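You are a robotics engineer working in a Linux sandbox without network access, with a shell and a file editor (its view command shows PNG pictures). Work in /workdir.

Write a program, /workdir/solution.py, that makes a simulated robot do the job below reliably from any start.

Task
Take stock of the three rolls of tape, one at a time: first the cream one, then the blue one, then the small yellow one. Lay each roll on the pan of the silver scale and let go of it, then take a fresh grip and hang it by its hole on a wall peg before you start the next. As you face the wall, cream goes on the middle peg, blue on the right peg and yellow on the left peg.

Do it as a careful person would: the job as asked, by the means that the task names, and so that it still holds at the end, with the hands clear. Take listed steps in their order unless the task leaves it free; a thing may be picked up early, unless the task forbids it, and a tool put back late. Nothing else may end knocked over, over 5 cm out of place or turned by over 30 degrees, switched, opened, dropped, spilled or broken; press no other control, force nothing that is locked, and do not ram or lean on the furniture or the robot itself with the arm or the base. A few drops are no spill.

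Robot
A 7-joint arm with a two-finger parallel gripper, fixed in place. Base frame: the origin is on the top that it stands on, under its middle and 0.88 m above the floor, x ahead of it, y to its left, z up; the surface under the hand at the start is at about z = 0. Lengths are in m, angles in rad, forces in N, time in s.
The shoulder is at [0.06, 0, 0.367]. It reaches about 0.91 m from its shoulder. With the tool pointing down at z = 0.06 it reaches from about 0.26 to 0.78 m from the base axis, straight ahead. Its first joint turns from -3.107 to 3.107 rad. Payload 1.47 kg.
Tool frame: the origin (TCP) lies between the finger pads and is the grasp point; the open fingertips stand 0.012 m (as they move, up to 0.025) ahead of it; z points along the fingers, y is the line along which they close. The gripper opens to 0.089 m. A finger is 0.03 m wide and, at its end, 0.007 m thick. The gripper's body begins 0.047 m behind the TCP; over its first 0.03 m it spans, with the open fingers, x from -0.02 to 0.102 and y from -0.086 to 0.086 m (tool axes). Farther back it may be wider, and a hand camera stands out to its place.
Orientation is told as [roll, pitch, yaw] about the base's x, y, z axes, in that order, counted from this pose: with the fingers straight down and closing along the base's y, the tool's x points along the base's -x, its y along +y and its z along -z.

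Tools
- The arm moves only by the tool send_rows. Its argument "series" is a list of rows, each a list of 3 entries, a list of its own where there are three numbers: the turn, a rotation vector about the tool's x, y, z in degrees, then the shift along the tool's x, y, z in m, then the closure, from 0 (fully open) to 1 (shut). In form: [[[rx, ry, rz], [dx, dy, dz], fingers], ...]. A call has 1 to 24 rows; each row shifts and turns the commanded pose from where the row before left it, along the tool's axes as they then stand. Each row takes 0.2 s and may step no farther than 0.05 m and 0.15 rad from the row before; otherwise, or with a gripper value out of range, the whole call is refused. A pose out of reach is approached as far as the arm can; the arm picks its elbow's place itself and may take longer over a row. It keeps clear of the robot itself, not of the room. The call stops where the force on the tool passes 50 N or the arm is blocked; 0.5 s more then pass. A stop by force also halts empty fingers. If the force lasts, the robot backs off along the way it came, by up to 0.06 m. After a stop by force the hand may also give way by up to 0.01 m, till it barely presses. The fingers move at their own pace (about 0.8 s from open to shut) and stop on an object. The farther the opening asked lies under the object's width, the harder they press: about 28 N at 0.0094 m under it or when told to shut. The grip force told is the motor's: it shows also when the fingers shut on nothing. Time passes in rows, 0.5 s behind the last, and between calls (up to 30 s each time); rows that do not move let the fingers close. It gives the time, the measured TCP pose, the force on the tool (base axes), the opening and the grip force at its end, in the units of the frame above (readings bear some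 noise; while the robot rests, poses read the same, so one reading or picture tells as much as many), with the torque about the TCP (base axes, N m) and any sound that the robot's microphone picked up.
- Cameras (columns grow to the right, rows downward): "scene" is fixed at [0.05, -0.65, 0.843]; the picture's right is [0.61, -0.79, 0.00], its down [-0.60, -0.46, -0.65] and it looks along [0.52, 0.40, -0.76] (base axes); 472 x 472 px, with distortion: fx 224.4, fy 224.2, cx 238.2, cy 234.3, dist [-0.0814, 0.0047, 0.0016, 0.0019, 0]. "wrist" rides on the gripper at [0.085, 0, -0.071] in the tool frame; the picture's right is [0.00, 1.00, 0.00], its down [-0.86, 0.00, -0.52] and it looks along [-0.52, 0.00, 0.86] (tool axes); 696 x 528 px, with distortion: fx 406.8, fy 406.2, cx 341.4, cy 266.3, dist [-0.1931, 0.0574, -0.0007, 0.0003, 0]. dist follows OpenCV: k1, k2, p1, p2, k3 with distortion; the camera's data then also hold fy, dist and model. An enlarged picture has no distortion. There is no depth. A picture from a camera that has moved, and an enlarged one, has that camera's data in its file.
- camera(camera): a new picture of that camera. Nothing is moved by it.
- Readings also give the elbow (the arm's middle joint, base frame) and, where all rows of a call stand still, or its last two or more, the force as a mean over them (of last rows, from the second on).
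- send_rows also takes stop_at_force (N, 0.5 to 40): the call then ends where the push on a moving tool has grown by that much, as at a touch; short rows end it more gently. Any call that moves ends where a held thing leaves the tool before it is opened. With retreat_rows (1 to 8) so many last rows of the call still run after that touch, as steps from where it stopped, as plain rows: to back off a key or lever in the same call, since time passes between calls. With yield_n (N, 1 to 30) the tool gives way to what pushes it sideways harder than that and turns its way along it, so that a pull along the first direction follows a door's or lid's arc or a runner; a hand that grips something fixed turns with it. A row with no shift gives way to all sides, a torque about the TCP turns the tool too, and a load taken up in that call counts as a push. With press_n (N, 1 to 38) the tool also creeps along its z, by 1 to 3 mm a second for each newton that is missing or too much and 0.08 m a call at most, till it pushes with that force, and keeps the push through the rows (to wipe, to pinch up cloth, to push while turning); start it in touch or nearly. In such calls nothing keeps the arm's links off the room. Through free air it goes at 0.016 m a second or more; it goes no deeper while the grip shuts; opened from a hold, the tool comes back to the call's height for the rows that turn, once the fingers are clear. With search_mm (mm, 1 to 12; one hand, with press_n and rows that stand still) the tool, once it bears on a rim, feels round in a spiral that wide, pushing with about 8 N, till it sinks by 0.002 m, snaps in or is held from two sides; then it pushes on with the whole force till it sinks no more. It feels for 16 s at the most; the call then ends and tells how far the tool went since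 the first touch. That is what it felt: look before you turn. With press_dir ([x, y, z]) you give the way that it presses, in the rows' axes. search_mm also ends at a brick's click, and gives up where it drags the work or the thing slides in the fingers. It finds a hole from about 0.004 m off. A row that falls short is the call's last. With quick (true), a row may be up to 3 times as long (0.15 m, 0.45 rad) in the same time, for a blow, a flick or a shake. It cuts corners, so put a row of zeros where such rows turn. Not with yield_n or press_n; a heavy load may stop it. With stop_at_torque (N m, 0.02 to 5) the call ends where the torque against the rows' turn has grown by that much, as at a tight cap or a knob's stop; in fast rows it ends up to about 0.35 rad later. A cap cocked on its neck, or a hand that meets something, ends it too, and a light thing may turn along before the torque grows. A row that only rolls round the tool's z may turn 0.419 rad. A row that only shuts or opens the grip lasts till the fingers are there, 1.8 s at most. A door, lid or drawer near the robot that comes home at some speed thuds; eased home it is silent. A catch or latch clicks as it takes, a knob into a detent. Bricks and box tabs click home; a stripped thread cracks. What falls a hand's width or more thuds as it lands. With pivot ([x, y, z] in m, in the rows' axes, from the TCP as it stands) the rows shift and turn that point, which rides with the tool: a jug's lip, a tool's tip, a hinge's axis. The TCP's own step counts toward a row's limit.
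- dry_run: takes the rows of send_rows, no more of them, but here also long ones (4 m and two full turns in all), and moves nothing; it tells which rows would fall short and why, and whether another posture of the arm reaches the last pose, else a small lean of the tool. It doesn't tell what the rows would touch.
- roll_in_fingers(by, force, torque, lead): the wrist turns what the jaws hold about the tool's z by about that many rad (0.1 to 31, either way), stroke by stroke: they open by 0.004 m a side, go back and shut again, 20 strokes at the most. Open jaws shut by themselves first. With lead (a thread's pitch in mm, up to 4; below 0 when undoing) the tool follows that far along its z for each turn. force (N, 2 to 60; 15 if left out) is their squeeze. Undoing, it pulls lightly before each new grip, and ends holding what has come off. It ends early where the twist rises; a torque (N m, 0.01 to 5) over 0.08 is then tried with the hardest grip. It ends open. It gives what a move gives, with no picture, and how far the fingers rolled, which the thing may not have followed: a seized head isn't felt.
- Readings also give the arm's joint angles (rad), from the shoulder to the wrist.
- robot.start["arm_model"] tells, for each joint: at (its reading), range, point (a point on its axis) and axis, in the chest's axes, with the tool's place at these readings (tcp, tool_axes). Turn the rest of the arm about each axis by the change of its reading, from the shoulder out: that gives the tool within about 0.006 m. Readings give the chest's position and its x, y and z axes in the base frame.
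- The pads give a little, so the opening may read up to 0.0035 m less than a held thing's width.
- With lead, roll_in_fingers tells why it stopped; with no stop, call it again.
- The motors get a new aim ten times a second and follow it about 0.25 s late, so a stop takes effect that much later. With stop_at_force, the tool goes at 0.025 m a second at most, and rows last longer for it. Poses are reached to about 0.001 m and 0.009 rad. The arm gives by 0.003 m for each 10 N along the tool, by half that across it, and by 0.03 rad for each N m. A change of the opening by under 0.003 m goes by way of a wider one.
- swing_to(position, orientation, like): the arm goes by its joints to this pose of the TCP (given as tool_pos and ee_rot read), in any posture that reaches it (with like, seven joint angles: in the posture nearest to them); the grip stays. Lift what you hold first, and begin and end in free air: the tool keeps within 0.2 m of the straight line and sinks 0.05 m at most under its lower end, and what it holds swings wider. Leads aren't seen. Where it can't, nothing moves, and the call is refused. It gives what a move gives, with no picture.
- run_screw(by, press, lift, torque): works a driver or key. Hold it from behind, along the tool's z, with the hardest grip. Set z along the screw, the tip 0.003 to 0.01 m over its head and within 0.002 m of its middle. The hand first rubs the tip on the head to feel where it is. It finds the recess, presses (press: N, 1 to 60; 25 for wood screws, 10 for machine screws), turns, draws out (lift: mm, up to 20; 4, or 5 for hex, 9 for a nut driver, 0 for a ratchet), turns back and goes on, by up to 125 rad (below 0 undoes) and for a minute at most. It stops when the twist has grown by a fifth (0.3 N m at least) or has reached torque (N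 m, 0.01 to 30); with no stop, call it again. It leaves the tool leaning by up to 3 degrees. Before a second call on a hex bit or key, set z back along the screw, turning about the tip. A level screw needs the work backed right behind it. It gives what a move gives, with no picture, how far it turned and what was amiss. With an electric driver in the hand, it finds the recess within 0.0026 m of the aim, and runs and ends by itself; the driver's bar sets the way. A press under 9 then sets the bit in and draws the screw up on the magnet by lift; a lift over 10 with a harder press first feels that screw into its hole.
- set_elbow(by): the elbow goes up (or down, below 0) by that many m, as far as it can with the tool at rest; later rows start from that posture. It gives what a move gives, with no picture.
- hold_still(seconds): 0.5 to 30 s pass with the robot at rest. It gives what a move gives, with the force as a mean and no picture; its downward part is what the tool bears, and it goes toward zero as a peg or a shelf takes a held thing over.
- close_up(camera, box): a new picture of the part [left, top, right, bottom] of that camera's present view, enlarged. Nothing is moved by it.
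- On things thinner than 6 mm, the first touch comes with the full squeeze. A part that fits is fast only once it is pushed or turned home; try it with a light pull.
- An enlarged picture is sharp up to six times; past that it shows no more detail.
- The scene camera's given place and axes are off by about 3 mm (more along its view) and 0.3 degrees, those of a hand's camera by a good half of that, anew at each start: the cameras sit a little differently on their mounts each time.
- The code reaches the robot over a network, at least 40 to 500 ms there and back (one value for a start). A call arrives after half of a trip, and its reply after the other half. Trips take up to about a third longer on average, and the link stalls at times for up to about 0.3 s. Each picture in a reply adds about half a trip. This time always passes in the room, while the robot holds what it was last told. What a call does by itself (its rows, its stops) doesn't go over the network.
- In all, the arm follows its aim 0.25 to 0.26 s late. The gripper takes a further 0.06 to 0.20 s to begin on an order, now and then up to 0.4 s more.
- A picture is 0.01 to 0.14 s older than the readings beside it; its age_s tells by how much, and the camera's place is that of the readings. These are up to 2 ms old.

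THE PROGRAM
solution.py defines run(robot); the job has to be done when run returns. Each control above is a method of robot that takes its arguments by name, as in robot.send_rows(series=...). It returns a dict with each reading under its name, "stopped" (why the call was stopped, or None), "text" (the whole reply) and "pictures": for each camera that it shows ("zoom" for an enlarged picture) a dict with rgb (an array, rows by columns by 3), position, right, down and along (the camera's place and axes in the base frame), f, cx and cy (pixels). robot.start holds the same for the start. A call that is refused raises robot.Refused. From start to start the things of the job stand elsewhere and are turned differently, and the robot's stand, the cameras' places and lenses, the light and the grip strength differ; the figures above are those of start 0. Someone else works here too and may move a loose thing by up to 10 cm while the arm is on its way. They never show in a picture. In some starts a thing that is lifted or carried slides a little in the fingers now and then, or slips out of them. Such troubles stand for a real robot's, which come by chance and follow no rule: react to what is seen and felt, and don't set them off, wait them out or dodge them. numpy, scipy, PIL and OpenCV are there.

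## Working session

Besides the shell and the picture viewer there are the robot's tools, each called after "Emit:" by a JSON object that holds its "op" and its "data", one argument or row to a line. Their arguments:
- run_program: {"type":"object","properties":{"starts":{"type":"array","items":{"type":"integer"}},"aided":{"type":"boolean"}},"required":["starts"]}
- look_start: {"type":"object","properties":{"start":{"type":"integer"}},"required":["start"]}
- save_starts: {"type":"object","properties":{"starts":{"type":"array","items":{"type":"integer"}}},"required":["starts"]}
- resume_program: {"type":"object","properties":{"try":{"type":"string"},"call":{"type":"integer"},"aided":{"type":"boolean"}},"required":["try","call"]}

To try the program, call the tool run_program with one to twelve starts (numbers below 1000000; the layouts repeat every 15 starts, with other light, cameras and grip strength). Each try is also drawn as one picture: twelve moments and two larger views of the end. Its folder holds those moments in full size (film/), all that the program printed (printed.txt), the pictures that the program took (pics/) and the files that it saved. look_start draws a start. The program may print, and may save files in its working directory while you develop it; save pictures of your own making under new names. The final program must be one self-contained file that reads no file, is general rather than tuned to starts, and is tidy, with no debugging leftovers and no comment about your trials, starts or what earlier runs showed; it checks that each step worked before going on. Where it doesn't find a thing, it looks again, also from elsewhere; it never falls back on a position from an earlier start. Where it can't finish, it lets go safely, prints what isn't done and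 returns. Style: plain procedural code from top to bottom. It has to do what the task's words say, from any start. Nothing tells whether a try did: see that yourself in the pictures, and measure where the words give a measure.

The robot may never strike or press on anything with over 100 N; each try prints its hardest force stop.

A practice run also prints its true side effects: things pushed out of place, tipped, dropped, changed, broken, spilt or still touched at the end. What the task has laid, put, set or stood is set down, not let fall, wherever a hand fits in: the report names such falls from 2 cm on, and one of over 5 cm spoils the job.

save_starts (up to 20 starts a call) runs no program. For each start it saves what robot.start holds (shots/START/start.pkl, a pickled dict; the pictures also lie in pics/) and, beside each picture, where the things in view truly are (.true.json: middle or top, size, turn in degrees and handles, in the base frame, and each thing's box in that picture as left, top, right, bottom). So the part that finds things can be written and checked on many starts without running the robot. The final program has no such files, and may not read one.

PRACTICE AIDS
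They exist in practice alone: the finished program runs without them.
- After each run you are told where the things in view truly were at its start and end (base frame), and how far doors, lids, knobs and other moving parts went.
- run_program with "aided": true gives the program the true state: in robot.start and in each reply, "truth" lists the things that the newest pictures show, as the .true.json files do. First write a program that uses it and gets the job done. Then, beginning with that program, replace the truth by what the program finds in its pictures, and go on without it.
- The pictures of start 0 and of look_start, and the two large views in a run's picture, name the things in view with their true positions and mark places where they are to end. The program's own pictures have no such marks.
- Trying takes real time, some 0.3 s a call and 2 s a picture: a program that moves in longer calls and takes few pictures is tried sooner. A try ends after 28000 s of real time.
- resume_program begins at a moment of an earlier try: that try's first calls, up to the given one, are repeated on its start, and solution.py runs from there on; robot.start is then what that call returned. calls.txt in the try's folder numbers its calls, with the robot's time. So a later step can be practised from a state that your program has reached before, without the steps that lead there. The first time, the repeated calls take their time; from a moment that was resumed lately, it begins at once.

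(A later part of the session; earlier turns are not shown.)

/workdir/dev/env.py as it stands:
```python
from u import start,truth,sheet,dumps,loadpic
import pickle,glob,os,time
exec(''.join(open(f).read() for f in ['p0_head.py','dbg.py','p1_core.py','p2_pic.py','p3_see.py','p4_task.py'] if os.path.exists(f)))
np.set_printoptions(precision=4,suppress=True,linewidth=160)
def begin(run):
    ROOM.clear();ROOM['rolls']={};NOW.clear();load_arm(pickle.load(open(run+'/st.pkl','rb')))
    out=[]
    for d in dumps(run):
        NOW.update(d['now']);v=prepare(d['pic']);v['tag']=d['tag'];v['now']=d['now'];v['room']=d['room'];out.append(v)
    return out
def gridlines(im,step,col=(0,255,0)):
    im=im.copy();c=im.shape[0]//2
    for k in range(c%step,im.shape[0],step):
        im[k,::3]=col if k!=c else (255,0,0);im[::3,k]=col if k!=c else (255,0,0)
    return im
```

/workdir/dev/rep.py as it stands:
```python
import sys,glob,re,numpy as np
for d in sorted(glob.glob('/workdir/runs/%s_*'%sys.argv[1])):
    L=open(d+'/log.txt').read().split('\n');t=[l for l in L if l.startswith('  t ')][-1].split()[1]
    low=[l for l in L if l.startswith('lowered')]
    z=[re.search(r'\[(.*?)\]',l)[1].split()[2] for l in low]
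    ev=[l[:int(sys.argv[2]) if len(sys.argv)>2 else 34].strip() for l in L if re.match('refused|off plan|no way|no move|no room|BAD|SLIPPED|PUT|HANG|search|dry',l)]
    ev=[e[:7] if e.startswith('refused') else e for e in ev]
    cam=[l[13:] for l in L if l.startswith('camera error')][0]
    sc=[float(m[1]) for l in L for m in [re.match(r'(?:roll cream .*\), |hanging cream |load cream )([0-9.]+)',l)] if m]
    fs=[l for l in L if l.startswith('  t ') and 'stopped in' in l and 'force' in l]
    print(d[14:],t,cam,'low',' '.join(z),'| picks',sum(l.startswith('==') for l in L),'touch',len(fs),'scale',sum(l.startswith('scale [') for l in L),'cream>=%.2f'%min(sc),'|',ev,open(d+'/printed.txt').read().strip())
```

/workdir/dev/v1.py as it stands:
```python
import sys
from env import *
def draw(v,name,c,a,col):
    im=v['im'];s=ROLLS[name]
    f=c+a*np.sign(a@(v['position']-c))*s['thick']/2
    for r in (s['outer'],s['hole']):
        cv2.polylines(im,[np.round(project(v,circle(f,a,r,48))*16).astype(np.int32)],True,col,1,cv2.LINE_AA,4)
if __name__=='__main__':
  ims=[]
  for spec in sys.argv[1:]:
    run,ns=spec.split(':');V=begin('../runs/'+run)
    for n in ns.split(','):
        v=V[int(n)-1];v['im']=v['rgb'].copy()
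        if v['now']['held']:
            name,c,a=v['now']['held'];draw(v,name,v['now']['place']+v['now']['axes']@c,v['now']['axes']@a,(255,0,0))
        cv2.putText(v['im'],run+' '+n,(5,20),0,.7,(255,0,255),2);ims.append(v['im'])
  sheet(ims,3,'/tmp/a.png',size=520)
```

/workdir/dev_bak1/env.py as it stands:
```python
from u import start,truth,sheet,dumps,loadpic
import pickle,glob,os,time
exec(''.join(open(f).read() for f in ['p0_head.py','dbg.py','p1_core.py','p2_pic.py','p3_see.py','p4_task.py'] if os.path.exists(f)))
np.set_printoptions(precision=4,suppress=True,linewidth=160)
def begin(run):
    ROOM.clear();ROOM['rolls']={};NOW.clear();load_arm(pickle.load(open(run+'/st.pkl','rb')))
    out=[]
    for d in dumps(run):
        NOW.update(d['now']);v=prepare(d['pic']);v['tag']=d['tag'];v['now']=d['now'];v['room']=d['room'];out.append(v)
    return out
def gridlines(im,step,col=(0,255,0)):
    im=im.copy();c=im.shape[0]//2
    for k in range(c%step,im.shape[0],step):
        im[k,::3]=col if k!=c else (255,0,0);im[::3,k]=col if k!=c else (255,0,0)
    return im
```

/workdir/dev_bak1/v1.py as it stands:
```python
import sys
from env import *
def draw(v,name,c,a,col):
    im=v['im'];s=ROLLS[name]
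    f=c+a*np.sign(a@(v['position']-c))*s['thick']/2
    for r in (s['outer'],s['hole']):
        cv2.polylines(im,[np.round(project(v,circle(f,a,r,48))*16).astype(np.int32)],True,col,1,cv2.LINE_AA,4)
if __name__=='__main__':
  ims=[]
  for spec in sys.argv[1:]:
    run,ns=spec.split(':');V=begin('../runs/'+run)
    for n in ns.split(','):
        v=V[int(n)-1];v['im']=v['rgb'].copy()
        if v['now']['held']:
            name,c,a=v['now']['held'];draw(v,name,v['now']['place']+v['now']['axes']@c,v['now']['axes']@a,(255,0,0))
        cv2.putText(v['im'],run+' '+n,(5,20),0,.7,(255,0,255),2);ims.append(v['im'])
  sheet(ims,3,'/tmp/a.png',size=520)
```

Emit:
{"op": "run_program", "data": {
  "starts": [17,20,21,22,23,24,26,27,28,29,30,40]
}}

```text
start 17: the program ran to its end; ended at 367 s after 215 calls; force stops 0; side effects: none; picture: runs/012_start17/film.png
truly, at the start (base frame, m): masking tape middle [0.448, -0.23, 0.013], turned 171.0 degrees; parts scale pan top [0.248, -0.213, 0.018], turned -90.0 degrees; middle wall peg top [0.2, -0.53, 0.443], turned -180.0 degrees; masking tape middle [0.104, -0.443, 0.013], turned 36.0 degrees; right wall peg top [0.0, -0.53, 0.443], turned -180.0 degrees; insulating tape middle [0.6, -0.217, 0.01], turned 53.0 degrees; left wall peg top [0.4, -0.53, 0.443], turned -180.0 degrees
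truly, at the end (base frame, m): masking tape middle [0.2, -0.513, 0.405], turned 169.0 degrees; parts scale pan top [0.248, -0.213, 0.018], turned -90.0 degrees; middle wall peg top [0.2, -0.53, 0.443], turned -180.0 degrees; masking tape middle [0.0, -0.528, 0.405], turned -7.0 degrees; right wall peg top [0.0, -0.53, 0.443], turned -180.0 degrees; insulating tape middle [0.401, -0.515, 0.426], turned 179.0 degrees; left wall peg top [0.4, -0.53, 0.443], turned -180.0 degrees
truly, parts that move: right side bench drawer slides from 0 (shut) to 465 (open) mm: 0 at the start, 0 to 0 on the way, 0 at the end; parts scale tare button slides from 0 (shut) to 2 (open) mm: -0 at the start, -0 to -0 on the way, -0 at the end; top tool cabinet drawer slides from 0 (shut) to 375 (open) mm: 0 at the start, 0 to 0 on the way, 0 at the end

start 20: the program ran to its end; ended at 284 s after 197 calls; force stops 0; side effects: none; picture: runs/012_start20/film.png
truly, at the start (base frame, m): masking tape middle [0.379, 0.2, 0.013], turned 90.0 degrees; parts scale pan top [0.541, 0.16, 0.018], turned 90.0 degrees; middle wall peg top [0.45, 0.53, 0.443], turned 0.0 degrees; masking tape middle [0.686, 0.36, 0.013], turned 161.0 degrees; right wall peg top [0.65, 0.53, 0.443], turned 0.0 degrees; insulating tape middle [0.231, 0.248, 0.01], turned 86.0 degrees; left wall peg top [0.25, 0.53, 0.443], turned 0.0 degrees
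truly, at the end (base frame, m): masking tape middle [0.449, 0.53, 0.405], turned -151.0 degrees; parts scale pan top [0.541, 0.16, 0.018], turned 90.0 degrees; middle wall peg top [0.45, 0.53, 0.443], turned 0.0 degrees; masking tape middle [0.65, 0.516, 0.406], turned -179.0 degrees; right wall peg top [0.65, 0.53, 0.443], turned 0.0 degrees; insulating tape middle [0.25, 0.529, 0.426], turned 86.0 degrees; left wall peg top [0.25, 0.53, 0.443], turned 0.0 degrees; red reject bin middle [0.459, 0.415, 0.05], turned 0.0 degrees; green pass bin middle [0.259, 0.415, 0.05], turned 0.0 degrees
truly, parts that move: right side bench drawer slides from 0 (shut) to 465 (open) mm: 0 at the start, 0 to 0 on the way, 0 at the end; parts scale tare button slides from 0 (shut) to 2 (open) mm: -0 at the start, -0 to -0 on the way, -0 at the end

start 21: the program ran to its end; ended at 297 s after 215 calls; force stops 0; side effects: none; picture: runs/012_start21/film.png
truly, at the start (base frame, m): masking tape middle [0.391, -0.2, 0.013], turned -90.0 degrees; parts scale pan top [0.229, -0.16, 0.018], turned -90.0 degrees; middle wall peg top [0.25, -0.53, 0.443], turned 180.0 degrees; masking tape middle [0.028, -0.363, 0.013], turned -75.0 degrees; right wall peg top [0.05, -0.53, 0.443], turned 180.0 degrees; insulating tape middle [0.618, -0.217, 0.01], turned -79.0 degrees; left wall peg top [0.45, -0.53, 0.443], turned 180.0 degrees
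truly, at the end (base frame, m): masking tape middle [0.25, -0.512, 0.406], turned 180.0 degrees; parts scale pan top [0.229, -0.16, 0.018], turned -90.0 degrees; middle wall peg top [0.25, -0.53, 0.443], turned 180.0 degrees; masking tape middle [0.05, -0.526, 0.406], turned 167.0 degrees; right wall peg top [0.05, -0.53, 0.443], turned 180.0 degrees; insulating tape middle [0.45, -0.515, 0.427], turned 9.0 degrees; left wall peg top [0.45, -0.53, 0.443], turned 180.0 degrees; red reject bin middle [0.311, -0.415, 0.05], turned 180.0 degrees
truly, parts that move: right side bench drawer slides from 0 (shut) to 465 (open) mm: 0 at the start, 0 to 0 on the way, 0 at the end; parts scale tare button slides from 0 (shut) to 2 (open) mm: -0 at the start, -0 to -0 on the way, -0 at the end

start 22: the program ran to its end; ended at 401 s after 240 calls; force stops 0; side effects: none; picture: runs/012_start22/film.png
truly, at the start (base frame, m): masking tape middle [0.46, -0.143, 0.013], turned -90.0 degrees; parts scale pan top [0.298, -0.103, 0.018], turned -90.0 degrees; middle wall peg top [0.25, -0.53, 0.443], turned 180.0 degrees; masking tape middle [0.042, -0.328, 0.013], turned 2.0 degrees; right wall peg top [0.05, -0.53, 0.443], turned 180.0 degrees; insulating tape middle [0.507, -0.018, 0.01], turned -152.0 degrees; left wall peg top [0.45, -0.53, 0.443], turned 180.0 degrees
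truly, at the end (base frame, m): masking tape middle [0.251, -0.513, 0.406], turned 179.0 degrees; parts scale pan top [0.298, -0.103, 0.018], turned -90.0 degrees; middle wall peg top [0.25, -0.53, 0.443], turned 180.0 degrees; masking tape middle [0.05, -0.513, 0.406], turned -178.0 degrees; right wall peg top [0.05, -0.53, 0.443], turned 180.0 degrees; insulating tape middle [0.45, -0.511, 0.427], turned -179.0 degrees; left wall peg top [0.45, -0.53, 0.443], turned 180.0 degrees
truly, parts that move: right side bench drawer slides from 0 (shut) to 465 (open) mm: 0 at the start, 0 to 0 on the way, 0 at the end; parts scale tare button slides from 0 (shut) to 2 (open) mm: -0 at the start, -0 to -0 on the way, -0 at the end

start 23: the program ran to its end; ended at 368 s after 261 calls; force stops 0; side effects: none; picture: runs/012_start23/film.png
truly, at the start (base frame, m): masking tape middle [0.531, 0.065, 0.013], turned 2.0 degrees; parts scale pan top [0.298, -0.016, 0.018], turned -90.0 degrees; middle wall peg top [0.25, -0.48, 0.443], turned 180.0 degrees; masking tape middle [0.221, -0.272, 0.013], turned 176.0 degrees; right wall peg top [0.05, -0.48, 0.443], turned 180.0 degrees; insulating tape middle [0.657, 0.018, 0.01], turned 98.0 degrees; left wall peg top [0.45, -0.48, 0.443], turned 180.0 degrees
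truly, at the end (base frame, m): masking tape middle [0.251, -0.479, 0.405], turned 168.0 degrees; parts scale pan top [0.298, -0.016, 0.018], turned -90.0 degrees; middle wall peg top [0.25, -0.48, 0.443], turned 180.0 degrees; masking tape middle [0.05, -0.482, 0.405], turned -168.0 degrees; right wall peg top [0.05, -0.48, 0.443], turned 180.0 degrees; insulating tape middle [0.45, -0.48, 0.426], turned 180.0 degrees; left wall peg top [0.45, -0.48, 0.443], turned 180.0 degrees
truly, parts that move: spray bottle trigger turns from 0 (shut) to 20 (open) degrees: -0 at the start, -0 to -0 on the way, -0 at the end; right side bench drawer slides from 0 (shut) to 465 (open) mm: 0 at the start, 0 to 0 on the way, 0 at the end; parts scale tare button slides from 0 (shut) to 2 (open) mm: -0 at the start, -0 to -0 on the way, -0 at the end

start 24: the program ran to its end; ended at 346 s after 204 calls; force stops 0; side effects: none; picture: runs/012_start24/film.png
truly, at the start (base frame, m): masking tape middle [0.468, -0.034, 0.013], turned 95.0 degrees; parts scale pan top [0.298, -0.114, 0.018], turned -90.0 degrees; middle wall peg top [0.25, -0.53, 0.443], turned -180.0 degrees; masking tape middle [0.133, -0.349, 0.013], turned -122.0 degrees; right wall peg top [0.05, -0.53, 0.443], turned -180.0 degrees; insulating tape middle [0.59, -0.084, 0.01], turned -107.0 degrees; left wall peg top [0.45, -0.53, 0.443], turned -180.0 degrees
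truly, at the end (base frame, m): masking tape middle [0.25, -0.529, 0.405], turned -11.0 degrees; parts scale pan top [0.298, -0.114, 0.018], turned -90.0 degrees; middle wall peg top [0.25, -0.53, 0.443], turned -180.0 degrees; masking tape middle [0.05, -0.529, 0.405], turned 0.0 degrees; right wall peg top [0.05, -0.53, 0.443], turned -180.0 degrees; insulating tape middle [0.451, -0.513, 0.426], turned 180.0 degrees; left wall peg top [0.45, -0.53, 0.443], turned -180.0 degrees
truly, parts that move: right side bench drawer slides from 0 (shut) to 465 (open) mm: 0 at the start, 0 to 0 on the way, 0 at the end; parts scale tare button slides from 0 (shut) to 2 (open) mm: -0 at the start, -0 to -0 on the way, -0 at the end

start 26: the program ran to its end; ended at 396 s after 226 calls; force stops 0; side effects: none; picture: runs/012_start26/film.png
truly, at the start (base frame, m): masking tape middle [0.453, -0.194, 0.013], turned 171.0 degrees; parts scale pan top [0.248, -0.193, 0.018], turned -90.0 degrees; masking tape middle [0.014, -0.21, 0.013], turned 35.0 degrees; insulating tape middle [0.485, -0.051, 0.01], turned -128.0 degrees; left wall peg top [0.4, -0.53, 0.443], turned 180.0 degrees
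truly, at the end (base frame, m): masking tape middle [0.2, -0.513, 0.405], turned 137.0 degrees; parts scale pan top [0.248, -0.193, 0.018], turned -90.0 degrees; middle wall peg top [0.2, -0.53, 0.443], turned 180.0 degrees; masking tape middle [0.0, -0.515, 0.405], turned 1.0 degrees; right wall peg top [0.0, -0.53, 0.443], turned 180.0 degrees; insulating tape middle [0.399, -0.515, 0.426], turned -1.0 degrees; left wall peg top [0.4, -0.53, 0.443], turned 180.0 degrees; red reject bin middle [0.33, -0.448, 0.05], turned 180.0 degrees
truly, parts that move: spray bottle trigger turns from 0 (shut) to 20 (open) degrees: -0 at the start, -0 to -0 on the way, -0 at the end; right side bench drawer slides from 0 (shut) to 465 (open) mm: 0 at the start, 0 to 0 on the way, 0 at the end; parts scale tare button slides from 0 (shut) to 2 (open) mm: -0 at the start, -0 to -0 on the way, -0 at the end

start 27: the program ran to its end; ended at 382 s after 263 calls; force stops 0; side effects: none; picture: runs/012_start27/film.png
truly, at the start (base frame, m): masking tape middle [0.46, -0.252, 0.013], turned -90.0 degrees; parts scale pan top [0.298, -0.212, 0.018], turned -90.0 degrees; middle wall peg top [0.25, -0.53, 0.443], turned 180.0 degrees; masking tape middle [0.135, -0.488, 0.013], turned 102.0 degrees; right wall peg top [0.05, -0.53, 0.443], turned 180.0 degrees; insulating tape middle [0.521, -0.104, 0.01], turned 37.0 degrees; left wall peg top [0.45, -0.53, 0.443], turned 180.0 degrees
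truly, at the end (base frame, m): masking tape middle [0.25, -0.514, 0.406], turned 0.0 degrees; parts scale pan top [0.298, -0.212, 0.018], turned -90.0 degrees; middle wall peg top [0.25, -0.53, 0.443], turned 180.0 degrees; masking tape middle [0.05, -0.529, 0.405], turned -179.0 degrees; right wall peg top [0.05, -0.53, 0.443], turned 180.0 degrees; insulating tape middle [0.45, -0.513, 0.427], turned -3.0 degrees; left wall peg top [0.45, -0.53, 0.443], turned 180.0 degrees; red reject bin middle [0.38, -0.467, 0.05], turned 180.0 degrees
truly, parts that move: right side bench drawer slides from 0 (shut) to 465 (open) mm: 0 at the start, 0 to 0 on the way, 0 at the end; parts scale tare button slides from 0 (shut) to 2 (open) mm: -0 at the start, -0 to -0 on the way, -0 at the end

start 28: the program ran to its end; ended at 352 s after 231 calls; force stops 0; side effects: none; picture: runs/012_start28/film.png
truly, at the start (base frame, m): masking tape middle [0.522, -0.015, 0.013], turned -96.0 degrees; parts scale pan top [0.298, 0.032, 0.018], turned -90.0 degrees; middle wall peg top [0.25, -0.53, 0.443], turned 180.0 degrees; masking tape middle [0.129, -0.181, 0.013], turned -20.0 degrees; right wall peg top [0.05, -0.53, 0.443], turned 180.0 degrees; insulating tape middle [0.694, 0.011, 0.01], turned 5.0 degrees; left wall peg top [0.45, -0.53, 0.443], turned 180.0 degrees
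truly, at the end (base frame, m): masking tape middle [0.25, -0.542, 0.405], turned 16.0 degrees; parts scale pan top [0.298, 0.032, 0.018], turned -90.0 degrees; middle wall peg top [0.25, -0.53, 0.443], turned 180.0 degrees; masking tape middle [0.05, -0.528, 0.405], turned -16.0 degrees; right wall peg top [0.05, -0.53, 0.443], turned 180.0 degrees; insulating tape middle [0.45, -0.53, 0.426], turned 2.0 degrees; left wall peg top [0.45, -0.53, 0.443], turned 180.0 degrees
truly, parts that move: right side bench drawer slides from 0 (shut) to 465 (open) mm: 0 at the start, 0 to 0 on the way, 0 at the end; parts scale tare button slides from 0 (shut) to 2 (open) mm: -0 at the start, -0 to -0 on the way, -0 at the end

start 29: the program ran to its end; ended at 351 s after 225 calls; force stops 0; side effects: none; picture: runs/012_start29/film.png
truly, at the start (base frame, m): masking tape middle [0.475, -0.04, 0.013], turned 175.0 degrees; parts scale pan top [0.298, -0.043, 0.018], turned -90.0 degrees; middle wall peg top [0.25, -0.53, 0.443], turned 180.0 degrees; masking tape middle [0.073, -0.295, 0.013], turned 146.0 degrees; right wall peg top [0.05, -0.53, 0.443], turned 180.0 degrees; insulating tape middle [0.604, -0.017, 0.01], turned -2.0 degrees; left wall peg top [0.45, -0.53, 0.443], turned 180.0 degrees
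truly, at the end (base frame, m): masking tape middle [0.25, -0.525, 0.406], turned -16.0 degrees; parts scale pan top [0.298, -0.043, 0.018], turned -90.0 degrees; middle wall peg top [0.25, -0.53, 0.443], turned 180.0 degrees; masking tape middle [0.05, -0.533, 0.406], turned 9.0 degrees; right wall peg top [0.05, -0.53, 0.443], turned 180.0 degrees; insulating tape middle [0.45, -0.525, 0.426], turned -176.0 degrees; left wall peg top [0.45, -0.53, 0.443], turned 180.0 degrees
truly, parts that move: right side bench drawer slides from 0 (shut) to 465 (open) mm: 0 at the start, 0 to 0 on the way, 0 at the end; parts scale tare button slides from 0 (shut) to 2 (open) mm: -0 at the start, -0 to -0 on the way, -0 at the end; spray bottle trigger turns from 0 (shut) to 20 (open) degrees: -0 at the start, -0 to -0 on the way, -0 at the end

start 30: the program ran to its end; ended at 275 s after 195 calls; force stops 0; side effects: none; picture: runs/012_start30/film.png
truly, at the start (base frame, m): masking tape middle [0.188, -0.259, 0.013], turned 6.0 degrees; parts scale pan top [0.16, -0.443, 0.018], turned 0.0 degrees; middle wall peg top [0.53, -0.45, 0.443], turned -90.0 degrees; masking tape middle [0.128, -0.744, 0.013], turned -142.0 degrees; right wall peg top [0.53, -0.65, 0.443], turned -90.0 degrees; insulating tape middle [0.019, -0.202, 0.01], turned 47.0 degrees; left wall peg top [0.53, -0.25, 0.443], turned -90.0 degrees
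truly, at the end (base frame, m): masking tape middle [0.514, -0.45, 0.406], turned -87.0 degrees; parts scale pan top [0.16, -0.443, 0.018], turned 0.0 degrees; middle wall peg top [0.53, -0.45, 0.443], turned -90.0 degrees; masking tape middle [0.513, -0.649, 0.406], turned -88.0 degrees; right wall peg top [0.53, -0.65, 0.443], turned -90.0 degrees; insulating tape middle [0.514, -0.25, 0.426], turned -84.0 degrees; left wall peg top [0.53, -0.25, 0.443], turned -90.0 degrees
truly, parts that move: parts scale tare button slides from 0 (shut) to 2 (open) mm: -0 at the start, -0 to -0 on the way, -0 at the end

start 40: the program ran to its end; ended at 346 s after 234 calls; force stops 0; side effects: none; picture: runs/012_start40/film.png
truly, at the start (base frame, m): masking tape middle [0.342, -0.108, 0.013], turned -57.0 degrees; parts scale pan top [0.46, -0.233, 0.018], turned 45.0 degrees; middle wall peg top [0.693, 0.057, 0.443], turned -45.0 degrees; masking tape middle [0.569, -0.46, 0.013], turned 9.0 degrees; right wall peg top [0.834, -0.085, 0.443], turned -45.0 degrees; insulating tape middle [0.183, -0.18, 0.01], turned -84.0 degrees; left wall peg top [0.552, 0.198, 0.443], turned -45.0 degrees
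truly, at the end (base frame, m): masking tape middle [0.682, 0.046, 0.406], turned -46.0 degrees; parts scale pan top [0.46, -0.233, 0.018], turned 45.0 degrees; middle wall peg top [0.693, 0.057, 0.443], turned -45.0 degrees; masking tape middle [0.824, -0.096, 0.405], turned -47.0 degrees; right wall peg top [0.834, -0.085, 0.443], turned -45.0 degrees; insulating tape middle [0.55, 0.197, 0.426], turned 145.0 degrees; left wall peg top [0.552, 0.198, 0.443], turned -45.0 degrees; red reject bin middle [0.582, 0.005, 0.05], turned -45.0 degrees; green pass bin middle [0.441, 0.146, 0.05], turned -45.0 degrees
truly, parts that move: spray bottle trigger turns from 0 (shut) to 20 (open) degrees: -0 at the start, -0 to -0 on the way, -0 at the end; right side bench drawer slides from 0 (shut) to 465 (open) mm: 0 at the start, 0 to 0 on the way, 0 at the end; parts scale tare button slides from 0 (shut) to 2 (open) mm: -0 at the start, -0 to -0 on the way, -0 at the end
```

```bash
cd /workdir/dev; python3 rep.py 012; grep -h "^pegs" ../runs/012_*/log.txt | awk 'NR%2==0'; grep -h -B2 SLIPPED ../runs/012_*/log.txt | cut -c1-130
```

```text
012_start17 366.5 [ 4.1  0.7 -4.7] 0.55 low -0.1 0.6 -0.7 1.6 0.4 4.5 | picks 6 touch 6 scale 1 cream>=0.53 | ['off plan [-1.07  0.03  0.04  2.69', 'no way', 'no way', 'refused', 'off plan [-2.38 -0.17 -0.03  2.54'] 
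012_start20 283.9 [ 1.9 -0.3 -1. ] 0.55 low 0.1 2.6 0.2 1.7 -0.2 3.5 | picks 6 touch 6 scale 2 cream>=0.48 | ['off plan [ 1.01 -0.02 -0.45  2.64'] 
012_start21 297.4 [0.1 2.1 1.8] 0.6 low 1.3 2.4 -0.7 1.8 -1.2 0.8 | picks 6 touch 6 scale 2 cream>=0.52 | ['refused'] 
012_start22 400.2 [ 4.   1.1 -1.6] 0.5 low 1.5 4.1 1.7 4.3 1.3 3. | picks 8 touch 6 scale 1 cream>=0.54 | ['SLIPPED blue [ 0.3   -0.108  0.12', 'SLIPPED yellow [ 0.406 -0.087  0.1'] 
012_start23 368.3 [-0.1  0.3  0.9] 0.52 low 6.1 2.2 0.4 1.9 -0.4 3.7 | picks 8 touch 6 scale 2 cream>=0.52 | ['SLIPPED cream [ 0.455 -0.026  0.10', 'SLIPPED blue [ 0.296 -0.015  0.121'] 
012_start24 345.0 [-1.6 -0.7  4.1] 0.57 low 0. 1.7 0.5 1.5 3.1 4.2 | picks 6 touch 6 scale 1 cream>=0.54 | [] 
012_start26 395.6 [ 2.1 -0.2 -3.2] 0.52 low 0.5 3.1 1. 0.7 2.3 4.4 | picks 7 touch 7 scale 2 cream>=0.50 | ['off plan [-1.53 -0.   -0.45  2.35', 'off plan [-0.78 -0.04  0.11  2.64'] 
012_start27 381.8 [0.6 2.3 0.3] 0.54 low 3.5 3.7 -0.3 2.2 0.6 3.5 | picks 9 touch 6 scale 2 cream>=0.50 | ['SLIPPED blue [ 0.134 -0.489  0.102', 'off plan [-1.62 -0.01 -0.13  2.78', 'refused', 'off plan [-1.62 -0.03 -0.42  2.83', 'SLIPPED yellow [ 0.609 -0.102  0.0'] 
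012_start28 351.6 [ 1.4  1.  -2.5] 0.56 low 1.1 0.3 2.2 1.4 1.9 | picks 7 touch 5 scale 1 cream>=0.48 | ['SLIPPED blue [ 0.129 -0.185  0.087', 'refused'] 
012_start29 350.4 [ 1.4 -0.3  2.6] 0.6 low -0.4 2.9 -0.2 2.2 1.6 6.3 | picks 7 touch 6 scale 2 cream>=0.51 | ['off plan [-0.56 -0.04  0.2   2.77', 'off plan [-2.11 -0.01 -0.19  2.69', 'BAD GRIP 0.0463'] 
012_start30 274.8 [-3.6  1.   4.2] 0.5 low -0.2 1.2 0.6 1. 0.6 1.9 | picks 6 touch 6 scale 1 cream>=0.53 | ['off plan [-1.37  0.04  0.1   1.43'] 
012_start40 346.1 [ 1.  -0.4 -0.7] 0.38 low 1.2 0.4 -1.3 -0.3 0.2 2.6 | picks 7 touch 6 scale 3 cream>=0.50 | ['BAD GRIP 0.0457'] 
pegs [-0.2041  0.0098  0.4397  0.1997] [[0.045 0.062 0.065]]
pegs [0.4479 0.0093 0.4392 0.2013] [[0.054 0.044 0.05 ]]
pegs [-0.2507  0.009   0.4399  0.1992] [[0.06  0.058 0.062]]
pegs [-0.2468  0.0153  0.4386  0.2007] [[0.062 0.051 0.064]]
pegs [-0.2501  0.0111  0.439   0.2013] [[0.061 0.06  0.064]]
pegs [-0.25    0.0082  0.4387  0.2006] [[0.064 0.059 0.064]]
pegs [-0.2007  0.0049  0.4392  0.2002] [[0.057 0.053 0.056]]
pegs [-0.2493  0.0126  0.4386  0.2006] [[0.063 0.057 0.066]]
pegs [-0.2504  0.0111  0.4396  0.2   ] [[0.061 0.053 0.057]]
pegs [-0.2443  0.0159  0.4389  0.2002] [[0.059 0.057 0.063]]
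pegs [0.4495 0.0059 0.4406 0.2   ] [[0.057 0.06  0.062]]
pegs [0.4526 0.0054 0.4405 0.1996] [[0.064 0.055 0.059]]
load blue 0.78 1 shift [ 1.9  1.2 -0.7] axis [-0.485 -0.005 -0.875] [-0.5    0.    -0.866] 0.0216
  t 218.8 [0.2937, -0.0609, 0.1406] 0.0061 [-0.3, 0.4, -0.8] stopped in row 6: the held thing left the tool; the commanded pose is
SLIPPED blue [ 0.3   -0.108  0.12 ]
--
  t 303.0 [0.5061, -0.0169, 0.1142] 0.0603 [0.2, 1.1, -0.6]  
  t 304.9 [0.4054, -0.0856, 0.1194] 0.0456 [-0.6, 0.2, 0.1]  
SLIPPED yellow [ 0.406 -0.087  0.105]
--
  t 82.8 [0.467, 0.0183, 0.1201] 0.0204 [-0.4, -0.7, -0.1]  
  t 84.6 [0.4267, 0.0095, 0.1214] 0.006 [-0.2, -0.2, 0.4]  ['heard']
SLIPPED cream [ 0.455 -0.026  0.105]
--
load blue 0.63 1 shift [-2.6  0.2  0.4] axis [-0.477 -0.003 -0.879] [-0.5    0.    -0.866] 0.0211
  t 220.4 [0.2716, 0.025, 0.1406] 0.0056 [0.6, 0.8, 0.6]  
SLIPPED blue [ 0.296 -0.015  0.121]
--
load blue 0.69 1 shift [ 1.1  0.1 -0.2] axis [-0.    -0.001 -1.   ] [ 0.  0. -1.] 0.02
  t 158.1 [0.1346, -0.4435, 0.1185] 0.0055 [-0.4, 0.9, -0.1] stopped in row 7: the held thing left the tool; the commanded pose is
SLIPPED blue [ 0.134 -0.489  0.102]
--
load yellow 0.83 1 shift [-0.1 -0.1  0.2] axis [-0.012  0.009 -1.   ] [ 0.  0. -1.] 0.0599
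  t 292.2 [0.6089, -0.1022, 0.1144] 0.0465 [0.4, 0.6, 0.1]  
SLIPPED yellow [ 0.609 -0.102  0.099]
--
load blue 0.82 1 shift [ 0.9  1.4 -0.8] axis [-0.491  0.004 -0.871] [-0.5    0.    -0.866] 0.0219
  t 157.6 [0.1023, -0.2211, 0.1073] 0.0055 [0.5, 0.0, 0.8] stopped in row 7: the held thing left the tool; the commanded pose is n
SLIPPED blue [ 0.129 -0.185  0.087]
```

View /workdir/runs/012_start27/film.png

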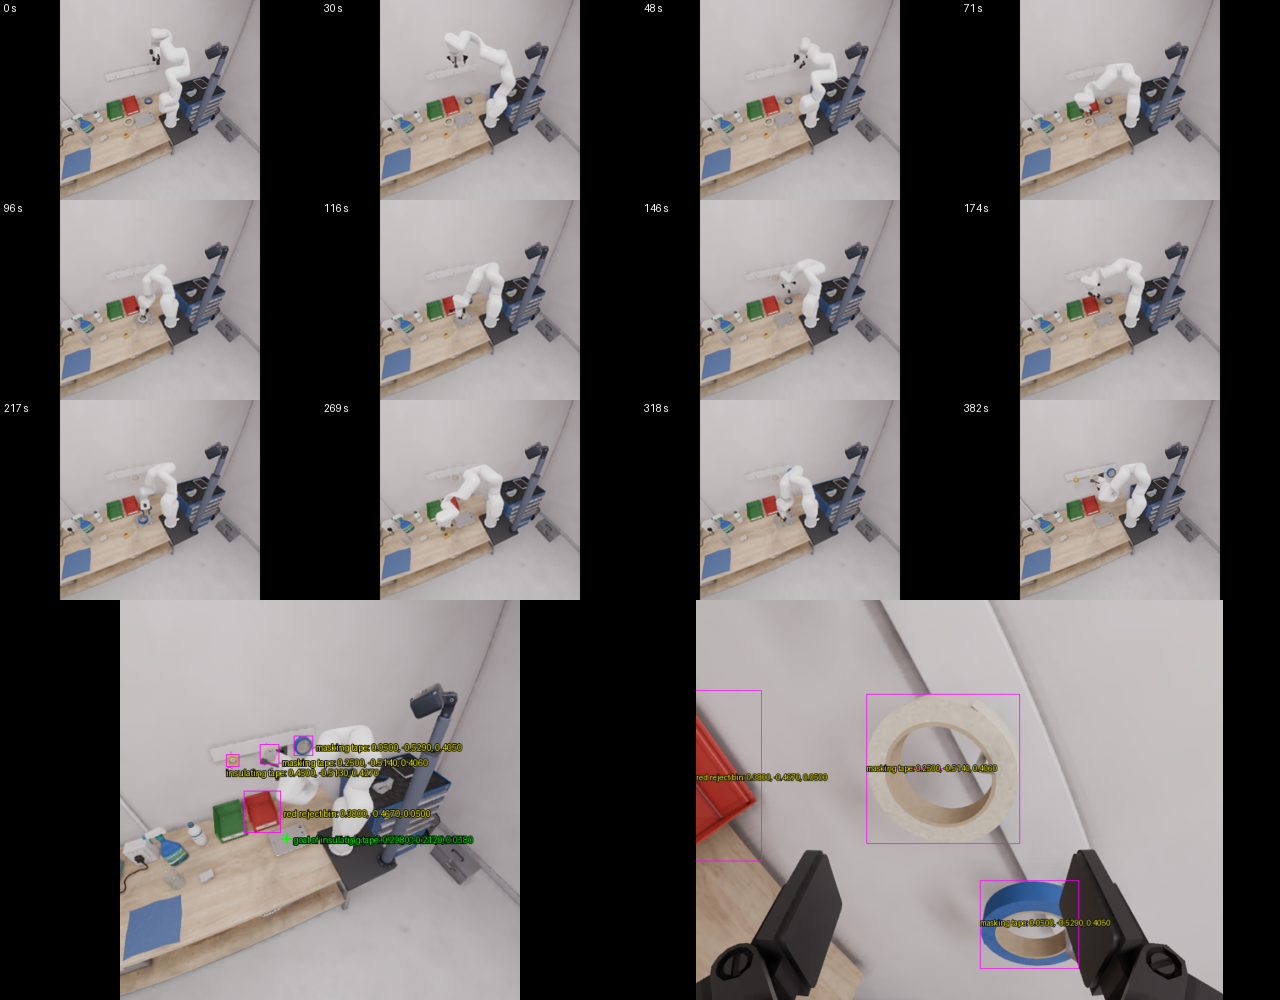

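```bash
cd /workdir/runs; grep -vE "^  t .*\]  +(\['mean force'\])?$" 012_start28/log.txt | sed -n '18,90p' | grep -v "^ pic" | cut -c1-160; echo ======; grep -B3 -A8 "stopped in" 012_start26/log.txt | grep -B3 -A8 -m1 -P "stopped in row \d+: the force.*\n?" >/dev/null; grep -nE "stopped in|^==|^lowered|^grip" 012_start26/log.txt | cut -c1-200;  echo =====; grep -A22 SLIPPED 012_start23/log.txt | head -60 | grep -v "^  t" | cut -c1-150
```

```text
== cream 
scale there? 1.37 1.45
flat 0.63 leaning 0.65 [-0.0001 -0.0004 -0.0035] [0.01 0.01 1.  ]
roll cream (array([ 0.5221, -0.0163,  0.0125]), array([0., 0., 1.]), 0.63)
roll yellow (array([0.6947, 0.0094, 0.0095]), array([0., 0., 1.]), 0.71)
move 0 of 96 cost 0.42 [-0.19, 0.34, 0.21, 2.39, -0.16, 0.43, 2.51] room 0.040
roll cream (array([ 0.5208, -0.0168,  0.0125]), array([0., 0., 1.]), 0.6)
grip cream [0.489 0.015 0.029] [ 0.    -0.045  0.016] [ 0.  0. -1.] shift [-0.0013 -0.0006  0.    ]
load cream 0.60 1 shift [ 2.2 -0.   1. ] axis [ 0.008 -0.005 -1.   ] [ 0.  0. -1.] 0.0202
move 0 of 8 cost 1.19 [-0.08, -0.11, 0.14, 2.92, 0.08, 0.33, -1.32] room 0.053
load cream 0.67 1 shift [0.4 0.1 4. ] axis [-0.012 -0.01  -1.   ] [ 0.008 -0.005 -1.   ] 0.0202
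scale there? 1.05 1.05
  t 98.1 [0.3396, 0.0137, 0.0528] 0.0202 [0.5, -0.8, -1.5] stopped in row 10: the force on the tool changed by as much as was asked; the commanded pose now lies
lowered [ 0.1 -0.6  1.1] [ 0.5 -0.8 -1.5] stopped in row 10: the force on the tool
roll cream (array([0.296 , 0.0283, 0.0305]), array([0., 0., 1.]), 0.67)
scale there? 1.47 1.49
== cream weighed
move 0 of 96 cost 2.71 [0.12, -0.06, 0.14, 2.8, 0.12, 0.66, 0.16] room 0.053
roll cream (array([0.2959, 0.0267, 0.0305]), array([0., 0., 1.]), 0.65)
grip cream [0.3   0.072 0.05 ] [0.001 0.045 0.02 ] [-0.26  0.   -0.97] shift [-0.0001 -0.0015  0.    ]
load cream 0.67 1 shift [ 0.8 -0.2  0. ] axis [-0.263 -0.01  -0.965] [-0.259  0.    -0.966] 0.0208
move 0 of 8 cost 2.00 [-0.52, -0.3, -0.12, 2.61, -1.78, 1.24, 1.14] room 0.044
load cream 0.65 1 shift [0.6 0.8 0.8] axis [-0.263 -0.007 -0.965] [-0.263 -0.01  -0.965] 0.0208
hang cream axis [0. 1. 0.] tool x [ 0.89 -0.27  0.37] z [-0.24 -0.96 -0.11]
hanging cream 0.51 [-0.0011  0.0371 -0.0331] [-0.3   0.95 -0.02]
roll cream (array([ 0.2495, -0.5441,  0.4065]), array([-0.3 ,  0.95, -0.02]), 0.51)
== blue 
scale there? 0.93 0.96
flat 0.80 leaning 0.80 [-0.0002  0.0002 -0.0011] [0.01 0.02 1.  ]
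roll blue (array([ 0.1271, -0.1832,  0.0125]), array([0., 0., 1.]), 0.8)
move 0 of 92 cost 1.21 [-0.9, 0.12, -0.32, 2.7, -0.24, 0.83, -0.23] room 0.041
roll blue (array([ 0.1285, -0.1826,  0.0125]), array([0., 0., 1.]), 0.81)
grip blue [ 0.102 -0.221  0.033] [ 0.003 -0.045  0.022] [-0.5   0.   -0.87] shift [0.0014 0.0005 0.    ]
load blue 0.82 1 shift [ 0.9  1.4 -0.8] axis [-0.491  0.004 -0.871] [-0.5    0.    -0.866] 0.0219
  t 157.6 [0.1023, -0.2211, 0.1073] 0.0055 [0.5, 0.0, 0.8] stopped in row 7: the held thing left the tool; the commanded pose is now the measured one ['stopped 
SLIPPED blue [ 0.129 -0.185  0.087]
== blue 
scale there? 1.04 1.14
flat 0.80 leaning 0.81 [-0.0001  0.0004 -0.0005] [0.01 0.02 1.  ]
roll blue (array([ 0.1253, -0.186 ,  0.0125]), array([0., 0., 1.]), 0.8)
move 0 of 91 cost 1.17 [-1.39, 0.11, 0.1, 2.7, 0.34, 0.82, 0.24] room 0.041
roll blue (array([ 0.1234, -0.186 ,  0.0125]), array([0., 0., 1.]), 0.8)
grip blue [ 0.165 -0.206  0.033] [0.003 0.045 0.022] [-0.5   0.   -0.87] shift [-0.0018 -0.      0.    ]
load blue 0.80 1 shift [ 0.1  1.2 -0.8] axis [-0.485 -0.014 -0.874] [-0.5    0.    -0.866] 0.021
move 0 of 8 cost 0.59 [-0.5, 0.12, 0.48, 2.62, 0.4, 0.83, 0.41] room 0.053
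load blue 0.84 1 shift [0.3 0.5 1.4] axis [-0.421 -0.03  -0.906] [-0.485 -0.014 -0.874] 0.021
scale there? 0.85 0.93
move 0 of 8 cost 0.18 [-0.49, 0.05, 0.5, 2.68, 0.45, 0.76, 0.42] room 0.053
load blue 0.83 1 shift [-1.1 -0.2 -0.1] axis [-0.418 -0.031 -0.908] [-0.421 -0.03  -0.906] 0.021
scale there? 0.84 0.98
  t 196.0 [0.335, 0.0557, 0.0537] 0.021 [-0.2, 0.2, -0.3] stopped in row 12: the force on the tool changed by as much as was asked; the commanded pose now lies 
lowered [0.2 0.  0.3] [-0.2  0.2 -0.3] stopped in row 12: the force on the tool
======
43:== cream 
58:grip cream [ 0.429 -0.155  0.029] [ 0.    -0.045  0.016] [ 0.  0. -1.] shift [-0.0013  0.0005  0.    ]
75:  t 105.7 [0.2695, -0.2313, 0.0473] 0.0198 [-0.2, -0.1, -0.5] stopped in row 9: the force on the tool changed by as much as was asked; the commanded pose now lies on the row's line, as far along as
76:lowered [-0.9 -1.5  0.5] [-0.2 -0.1 -0.5] stopped in row 9: the force on the tool 
83:== cream weighed
90:grip cream [ 0.29  -0.208  0.05 ] [-0.001 -0.045  0.02 ] [ 0.26  0.   -0.97] shift [-0.0007  0.0003  0.    ]
109:  t 149.7 [0.2096, -0.4973, 0.3608] 0.0207 [0.0, 0.9, 0.5] stopped in row 7: the force on the tool changed by as much as was asked; the commanded pose now lies on the row's line, as far along as t
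110:lowered [-0.4 -1.3  3.1] [0.  0.9 0.5] stopped in row 7: the force on the tool 
116:== blue 
137:grip blue [-0.022 -0.238  0.032] [ 0.001 -0.045  0.02 ] [-0.26  0.   -0.97] shift [-0.0008 -0.0013  0.    ]
139:  t 183.9 [-0.0207, -0.2386, 0.0491] 0.045 [-0.6, -1.5, 0.0] stopped in row 5: the force on the tool changed by as much as was asked; the commanded pose now lies on the row's line, as far along as
141:== blue 
157:grip blue [-0.08  -0.204  0.032] [ 0.001 -0.045  0.02 ] [-0.26  0.   -0.97] shift [-0.0013  0.0001  0.    ]
172:  t 221.0 [0.2033, -0.1945, 0.0519] 0.0208 [-0.1, 0.1, -0.3] stopped in row 9: the force on the tool changed by as much as was asked; the commanded pose now lies on the row's line, as far along as
173:lowered [-1.4 -0.6  1. ] [-0.1  0.1 -0.3] stopped in row 9: the force on the tool 
180:== blue weighed
186:grip blue [ 0.202 -0.187  0.051] [ 0.003 -0.045  0.022] [-0.5   0.   -0.87] shift [-0.0001  0.0004  0.    ]
205:  t 264.0 [-0.0083, -0.4958, 0.3599] 0.0212 [-0.6, 0.6, 0.2] stopped in row 11: the force on the tool changed by as much as was asked; the commanded pose now lies on the row's line, as far along a
206:lowered [-1.2 -2.1  0.7] [-0.6  0.6  0.2] stopped in row 11: the force on the tool
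212:== yellow 
230:grip yellow [ 0.485 -0.049  0.024] [0.    0.    0.015] [ 0.  0. -1.] shift [-0.0018  0.0001  0.    ]
256:  t 328.5 [0.2484, -0.1898, 0.0455] 0.0614 [0.1, -1.3, 0.3] stopped in row 9: the force on the tool changed by as much as was asked; the commanded pose now lies on the row's line, as far along as 
257:lowered [ 0.2 -0.   2.3] [ 0.1 -1.3  0.3] stopped in row 9: the force on the tool 
264:== yellow weighed
270:grip yellow [ 0.252 -0.19   0.046] [0.002 0.    0.018] [-0.26  0.   -0.97] shift [ 0.     -0.0003  0.    ]
289:  t 368.8 [0.3977, -0.4973, 0.43] 0.0608 [-0.7, 0.3, 0.7] stopped in row 6: the force on the tool changed by as much as was asked; the commanded pose now lies on the row's line, as far along as th
290:lowered [-0.4  0.3  4.4] [-0.7  0.3  0.7] stopped in row 6: the force on the tool 
=====
SLIPPED cream [ 0.455 -0.026  0.105]
== cream 
 pic 15
 pic 16
scale there? 1.69 1.83
flat 0.65 leaning 0.65 [ 0.     -0.     -0.0012] [-0.01  0.    1.  ]
roll cream (array([ 0.4614, -0.0246,  0.0125]), array([0., 0., 1.]), 0.65)
roll blue None
roll yellow (array([0.6543, 0.0174, 0.0095]), array([0., 0., 1.]), 0.76)
move 0 of 96 cost 0.40 [0.15, 0.32, -0.1, 2.41, 0.08, 0.42, -2.64] room 0.039
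 pic 17
roll cream (array([ 0.4615, -0.0256,  0.0125]), array([0., 0., 1.]), 0.64)
grip cream [0.484 0.014 0.029] [ 0.    -0.045  0.016] [ 0.  0. -1.] shift [ 0.0002 -0.001   0.    ]
--
SLIPPED blue [ 0.296 -0.015  0.121]
== blue weighed
 pic 35
 pic 36
scale there? 1.62 1.82
flat 0.80 leaning 0.80 [-0.     -0.      0.0001] [-0.    0.01  1.  ]
roll blue (array([ 0.2717, -0.0105,  0.0305]), array([0., 0., 1.]), 0.8)
move 0 of 96 cost 3.70 [-0.34, 0.05, 0.08, 2.69, -0.0, 0.93, 0.0] room 0.053
 pic 37
roll blue (array([ 0.2708, -0.0104,  0.0305]), array([0., 0., 1.]), 0.77)
grip blue [ 0.267 -0.056  0.051] [ 0.003 -0.045  0.022] [-0.5   0.   -0.87] shift [-0.0009  0.0001  0.    ]
```

```bash
cd /workdir/runs; grep -A12 "^hang cream" 012_start28/log.txt | cut -c1-330; grep -h -A12 "^hang " 012_*/log.txt | grep -c heard; cat 012_start28/calls.txt | sed -n 62,78p | cut -c1-200; cd ../dev; python3 v1.py 012_start28:17,18,19,20,21,22
```

```text
hang cream axis [0. 1. 0.] tool x [ 0.89 -0.27  0.37] z [-0.24 -0.96 -0.11]
  t 126.3 [0.2694, -0.4072, 0.4061] 0.0208 [-0.7, 0.3, -0.9]  
  t 129.2 [0.2687, -0.4616, 0.4077] 0.0051 [0.8, -0.7, 1.0]  
  t 130.7 [0.269, -0.4615, 0.4075] 0.0449 [-0.8, 0.6, -0.3]  ['mean force']
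  t 135.3 [0.27, -0.3624, 0.4062] 0.0449 [0.2, 0.3, 0.0]  
 pic 20
hanging cream 0.51 [-0.0011  0.0371 -0.0331] [-0.3   0.95 -0.02]
roll cream (array([ 0.2495, -0.5441,  0.4065]), array([-0.3 ,  0.95, -0.02]), 0.51)
== blue 
  t 137.6 [0.2142, -0.3054, 0.3009] 0.0449 [0.8, -0.3, -0.2]  
  t 139.1 [0.228, -0.2096, 0.2377] 0.0449 [-0.5, 0.3, 0.0]  
 pic 21
  t 141.1 [0.1445, -0.2548, 0.2324] 0.0449 [0.6, 0.9, 0.9]  
0
62 103.9 s hold_still
63 104.1 s camera
64 105.3 s send_rows
65 108.5 s swing_to
66 110.3 s swing_to
67 110.4 s dry_run
68 110.6 s camera
69 111.7 s send_rows
70 115.2 s send_rows
71 116.5 s send_rows
72 116.6 s camera
73 118.7 s send_rows
74 120.5 s swing_to
75 121.9 s swing_to
76 123.3 s swing_to
77 124.9 s swing_to
78 125.1 s dry_run
```

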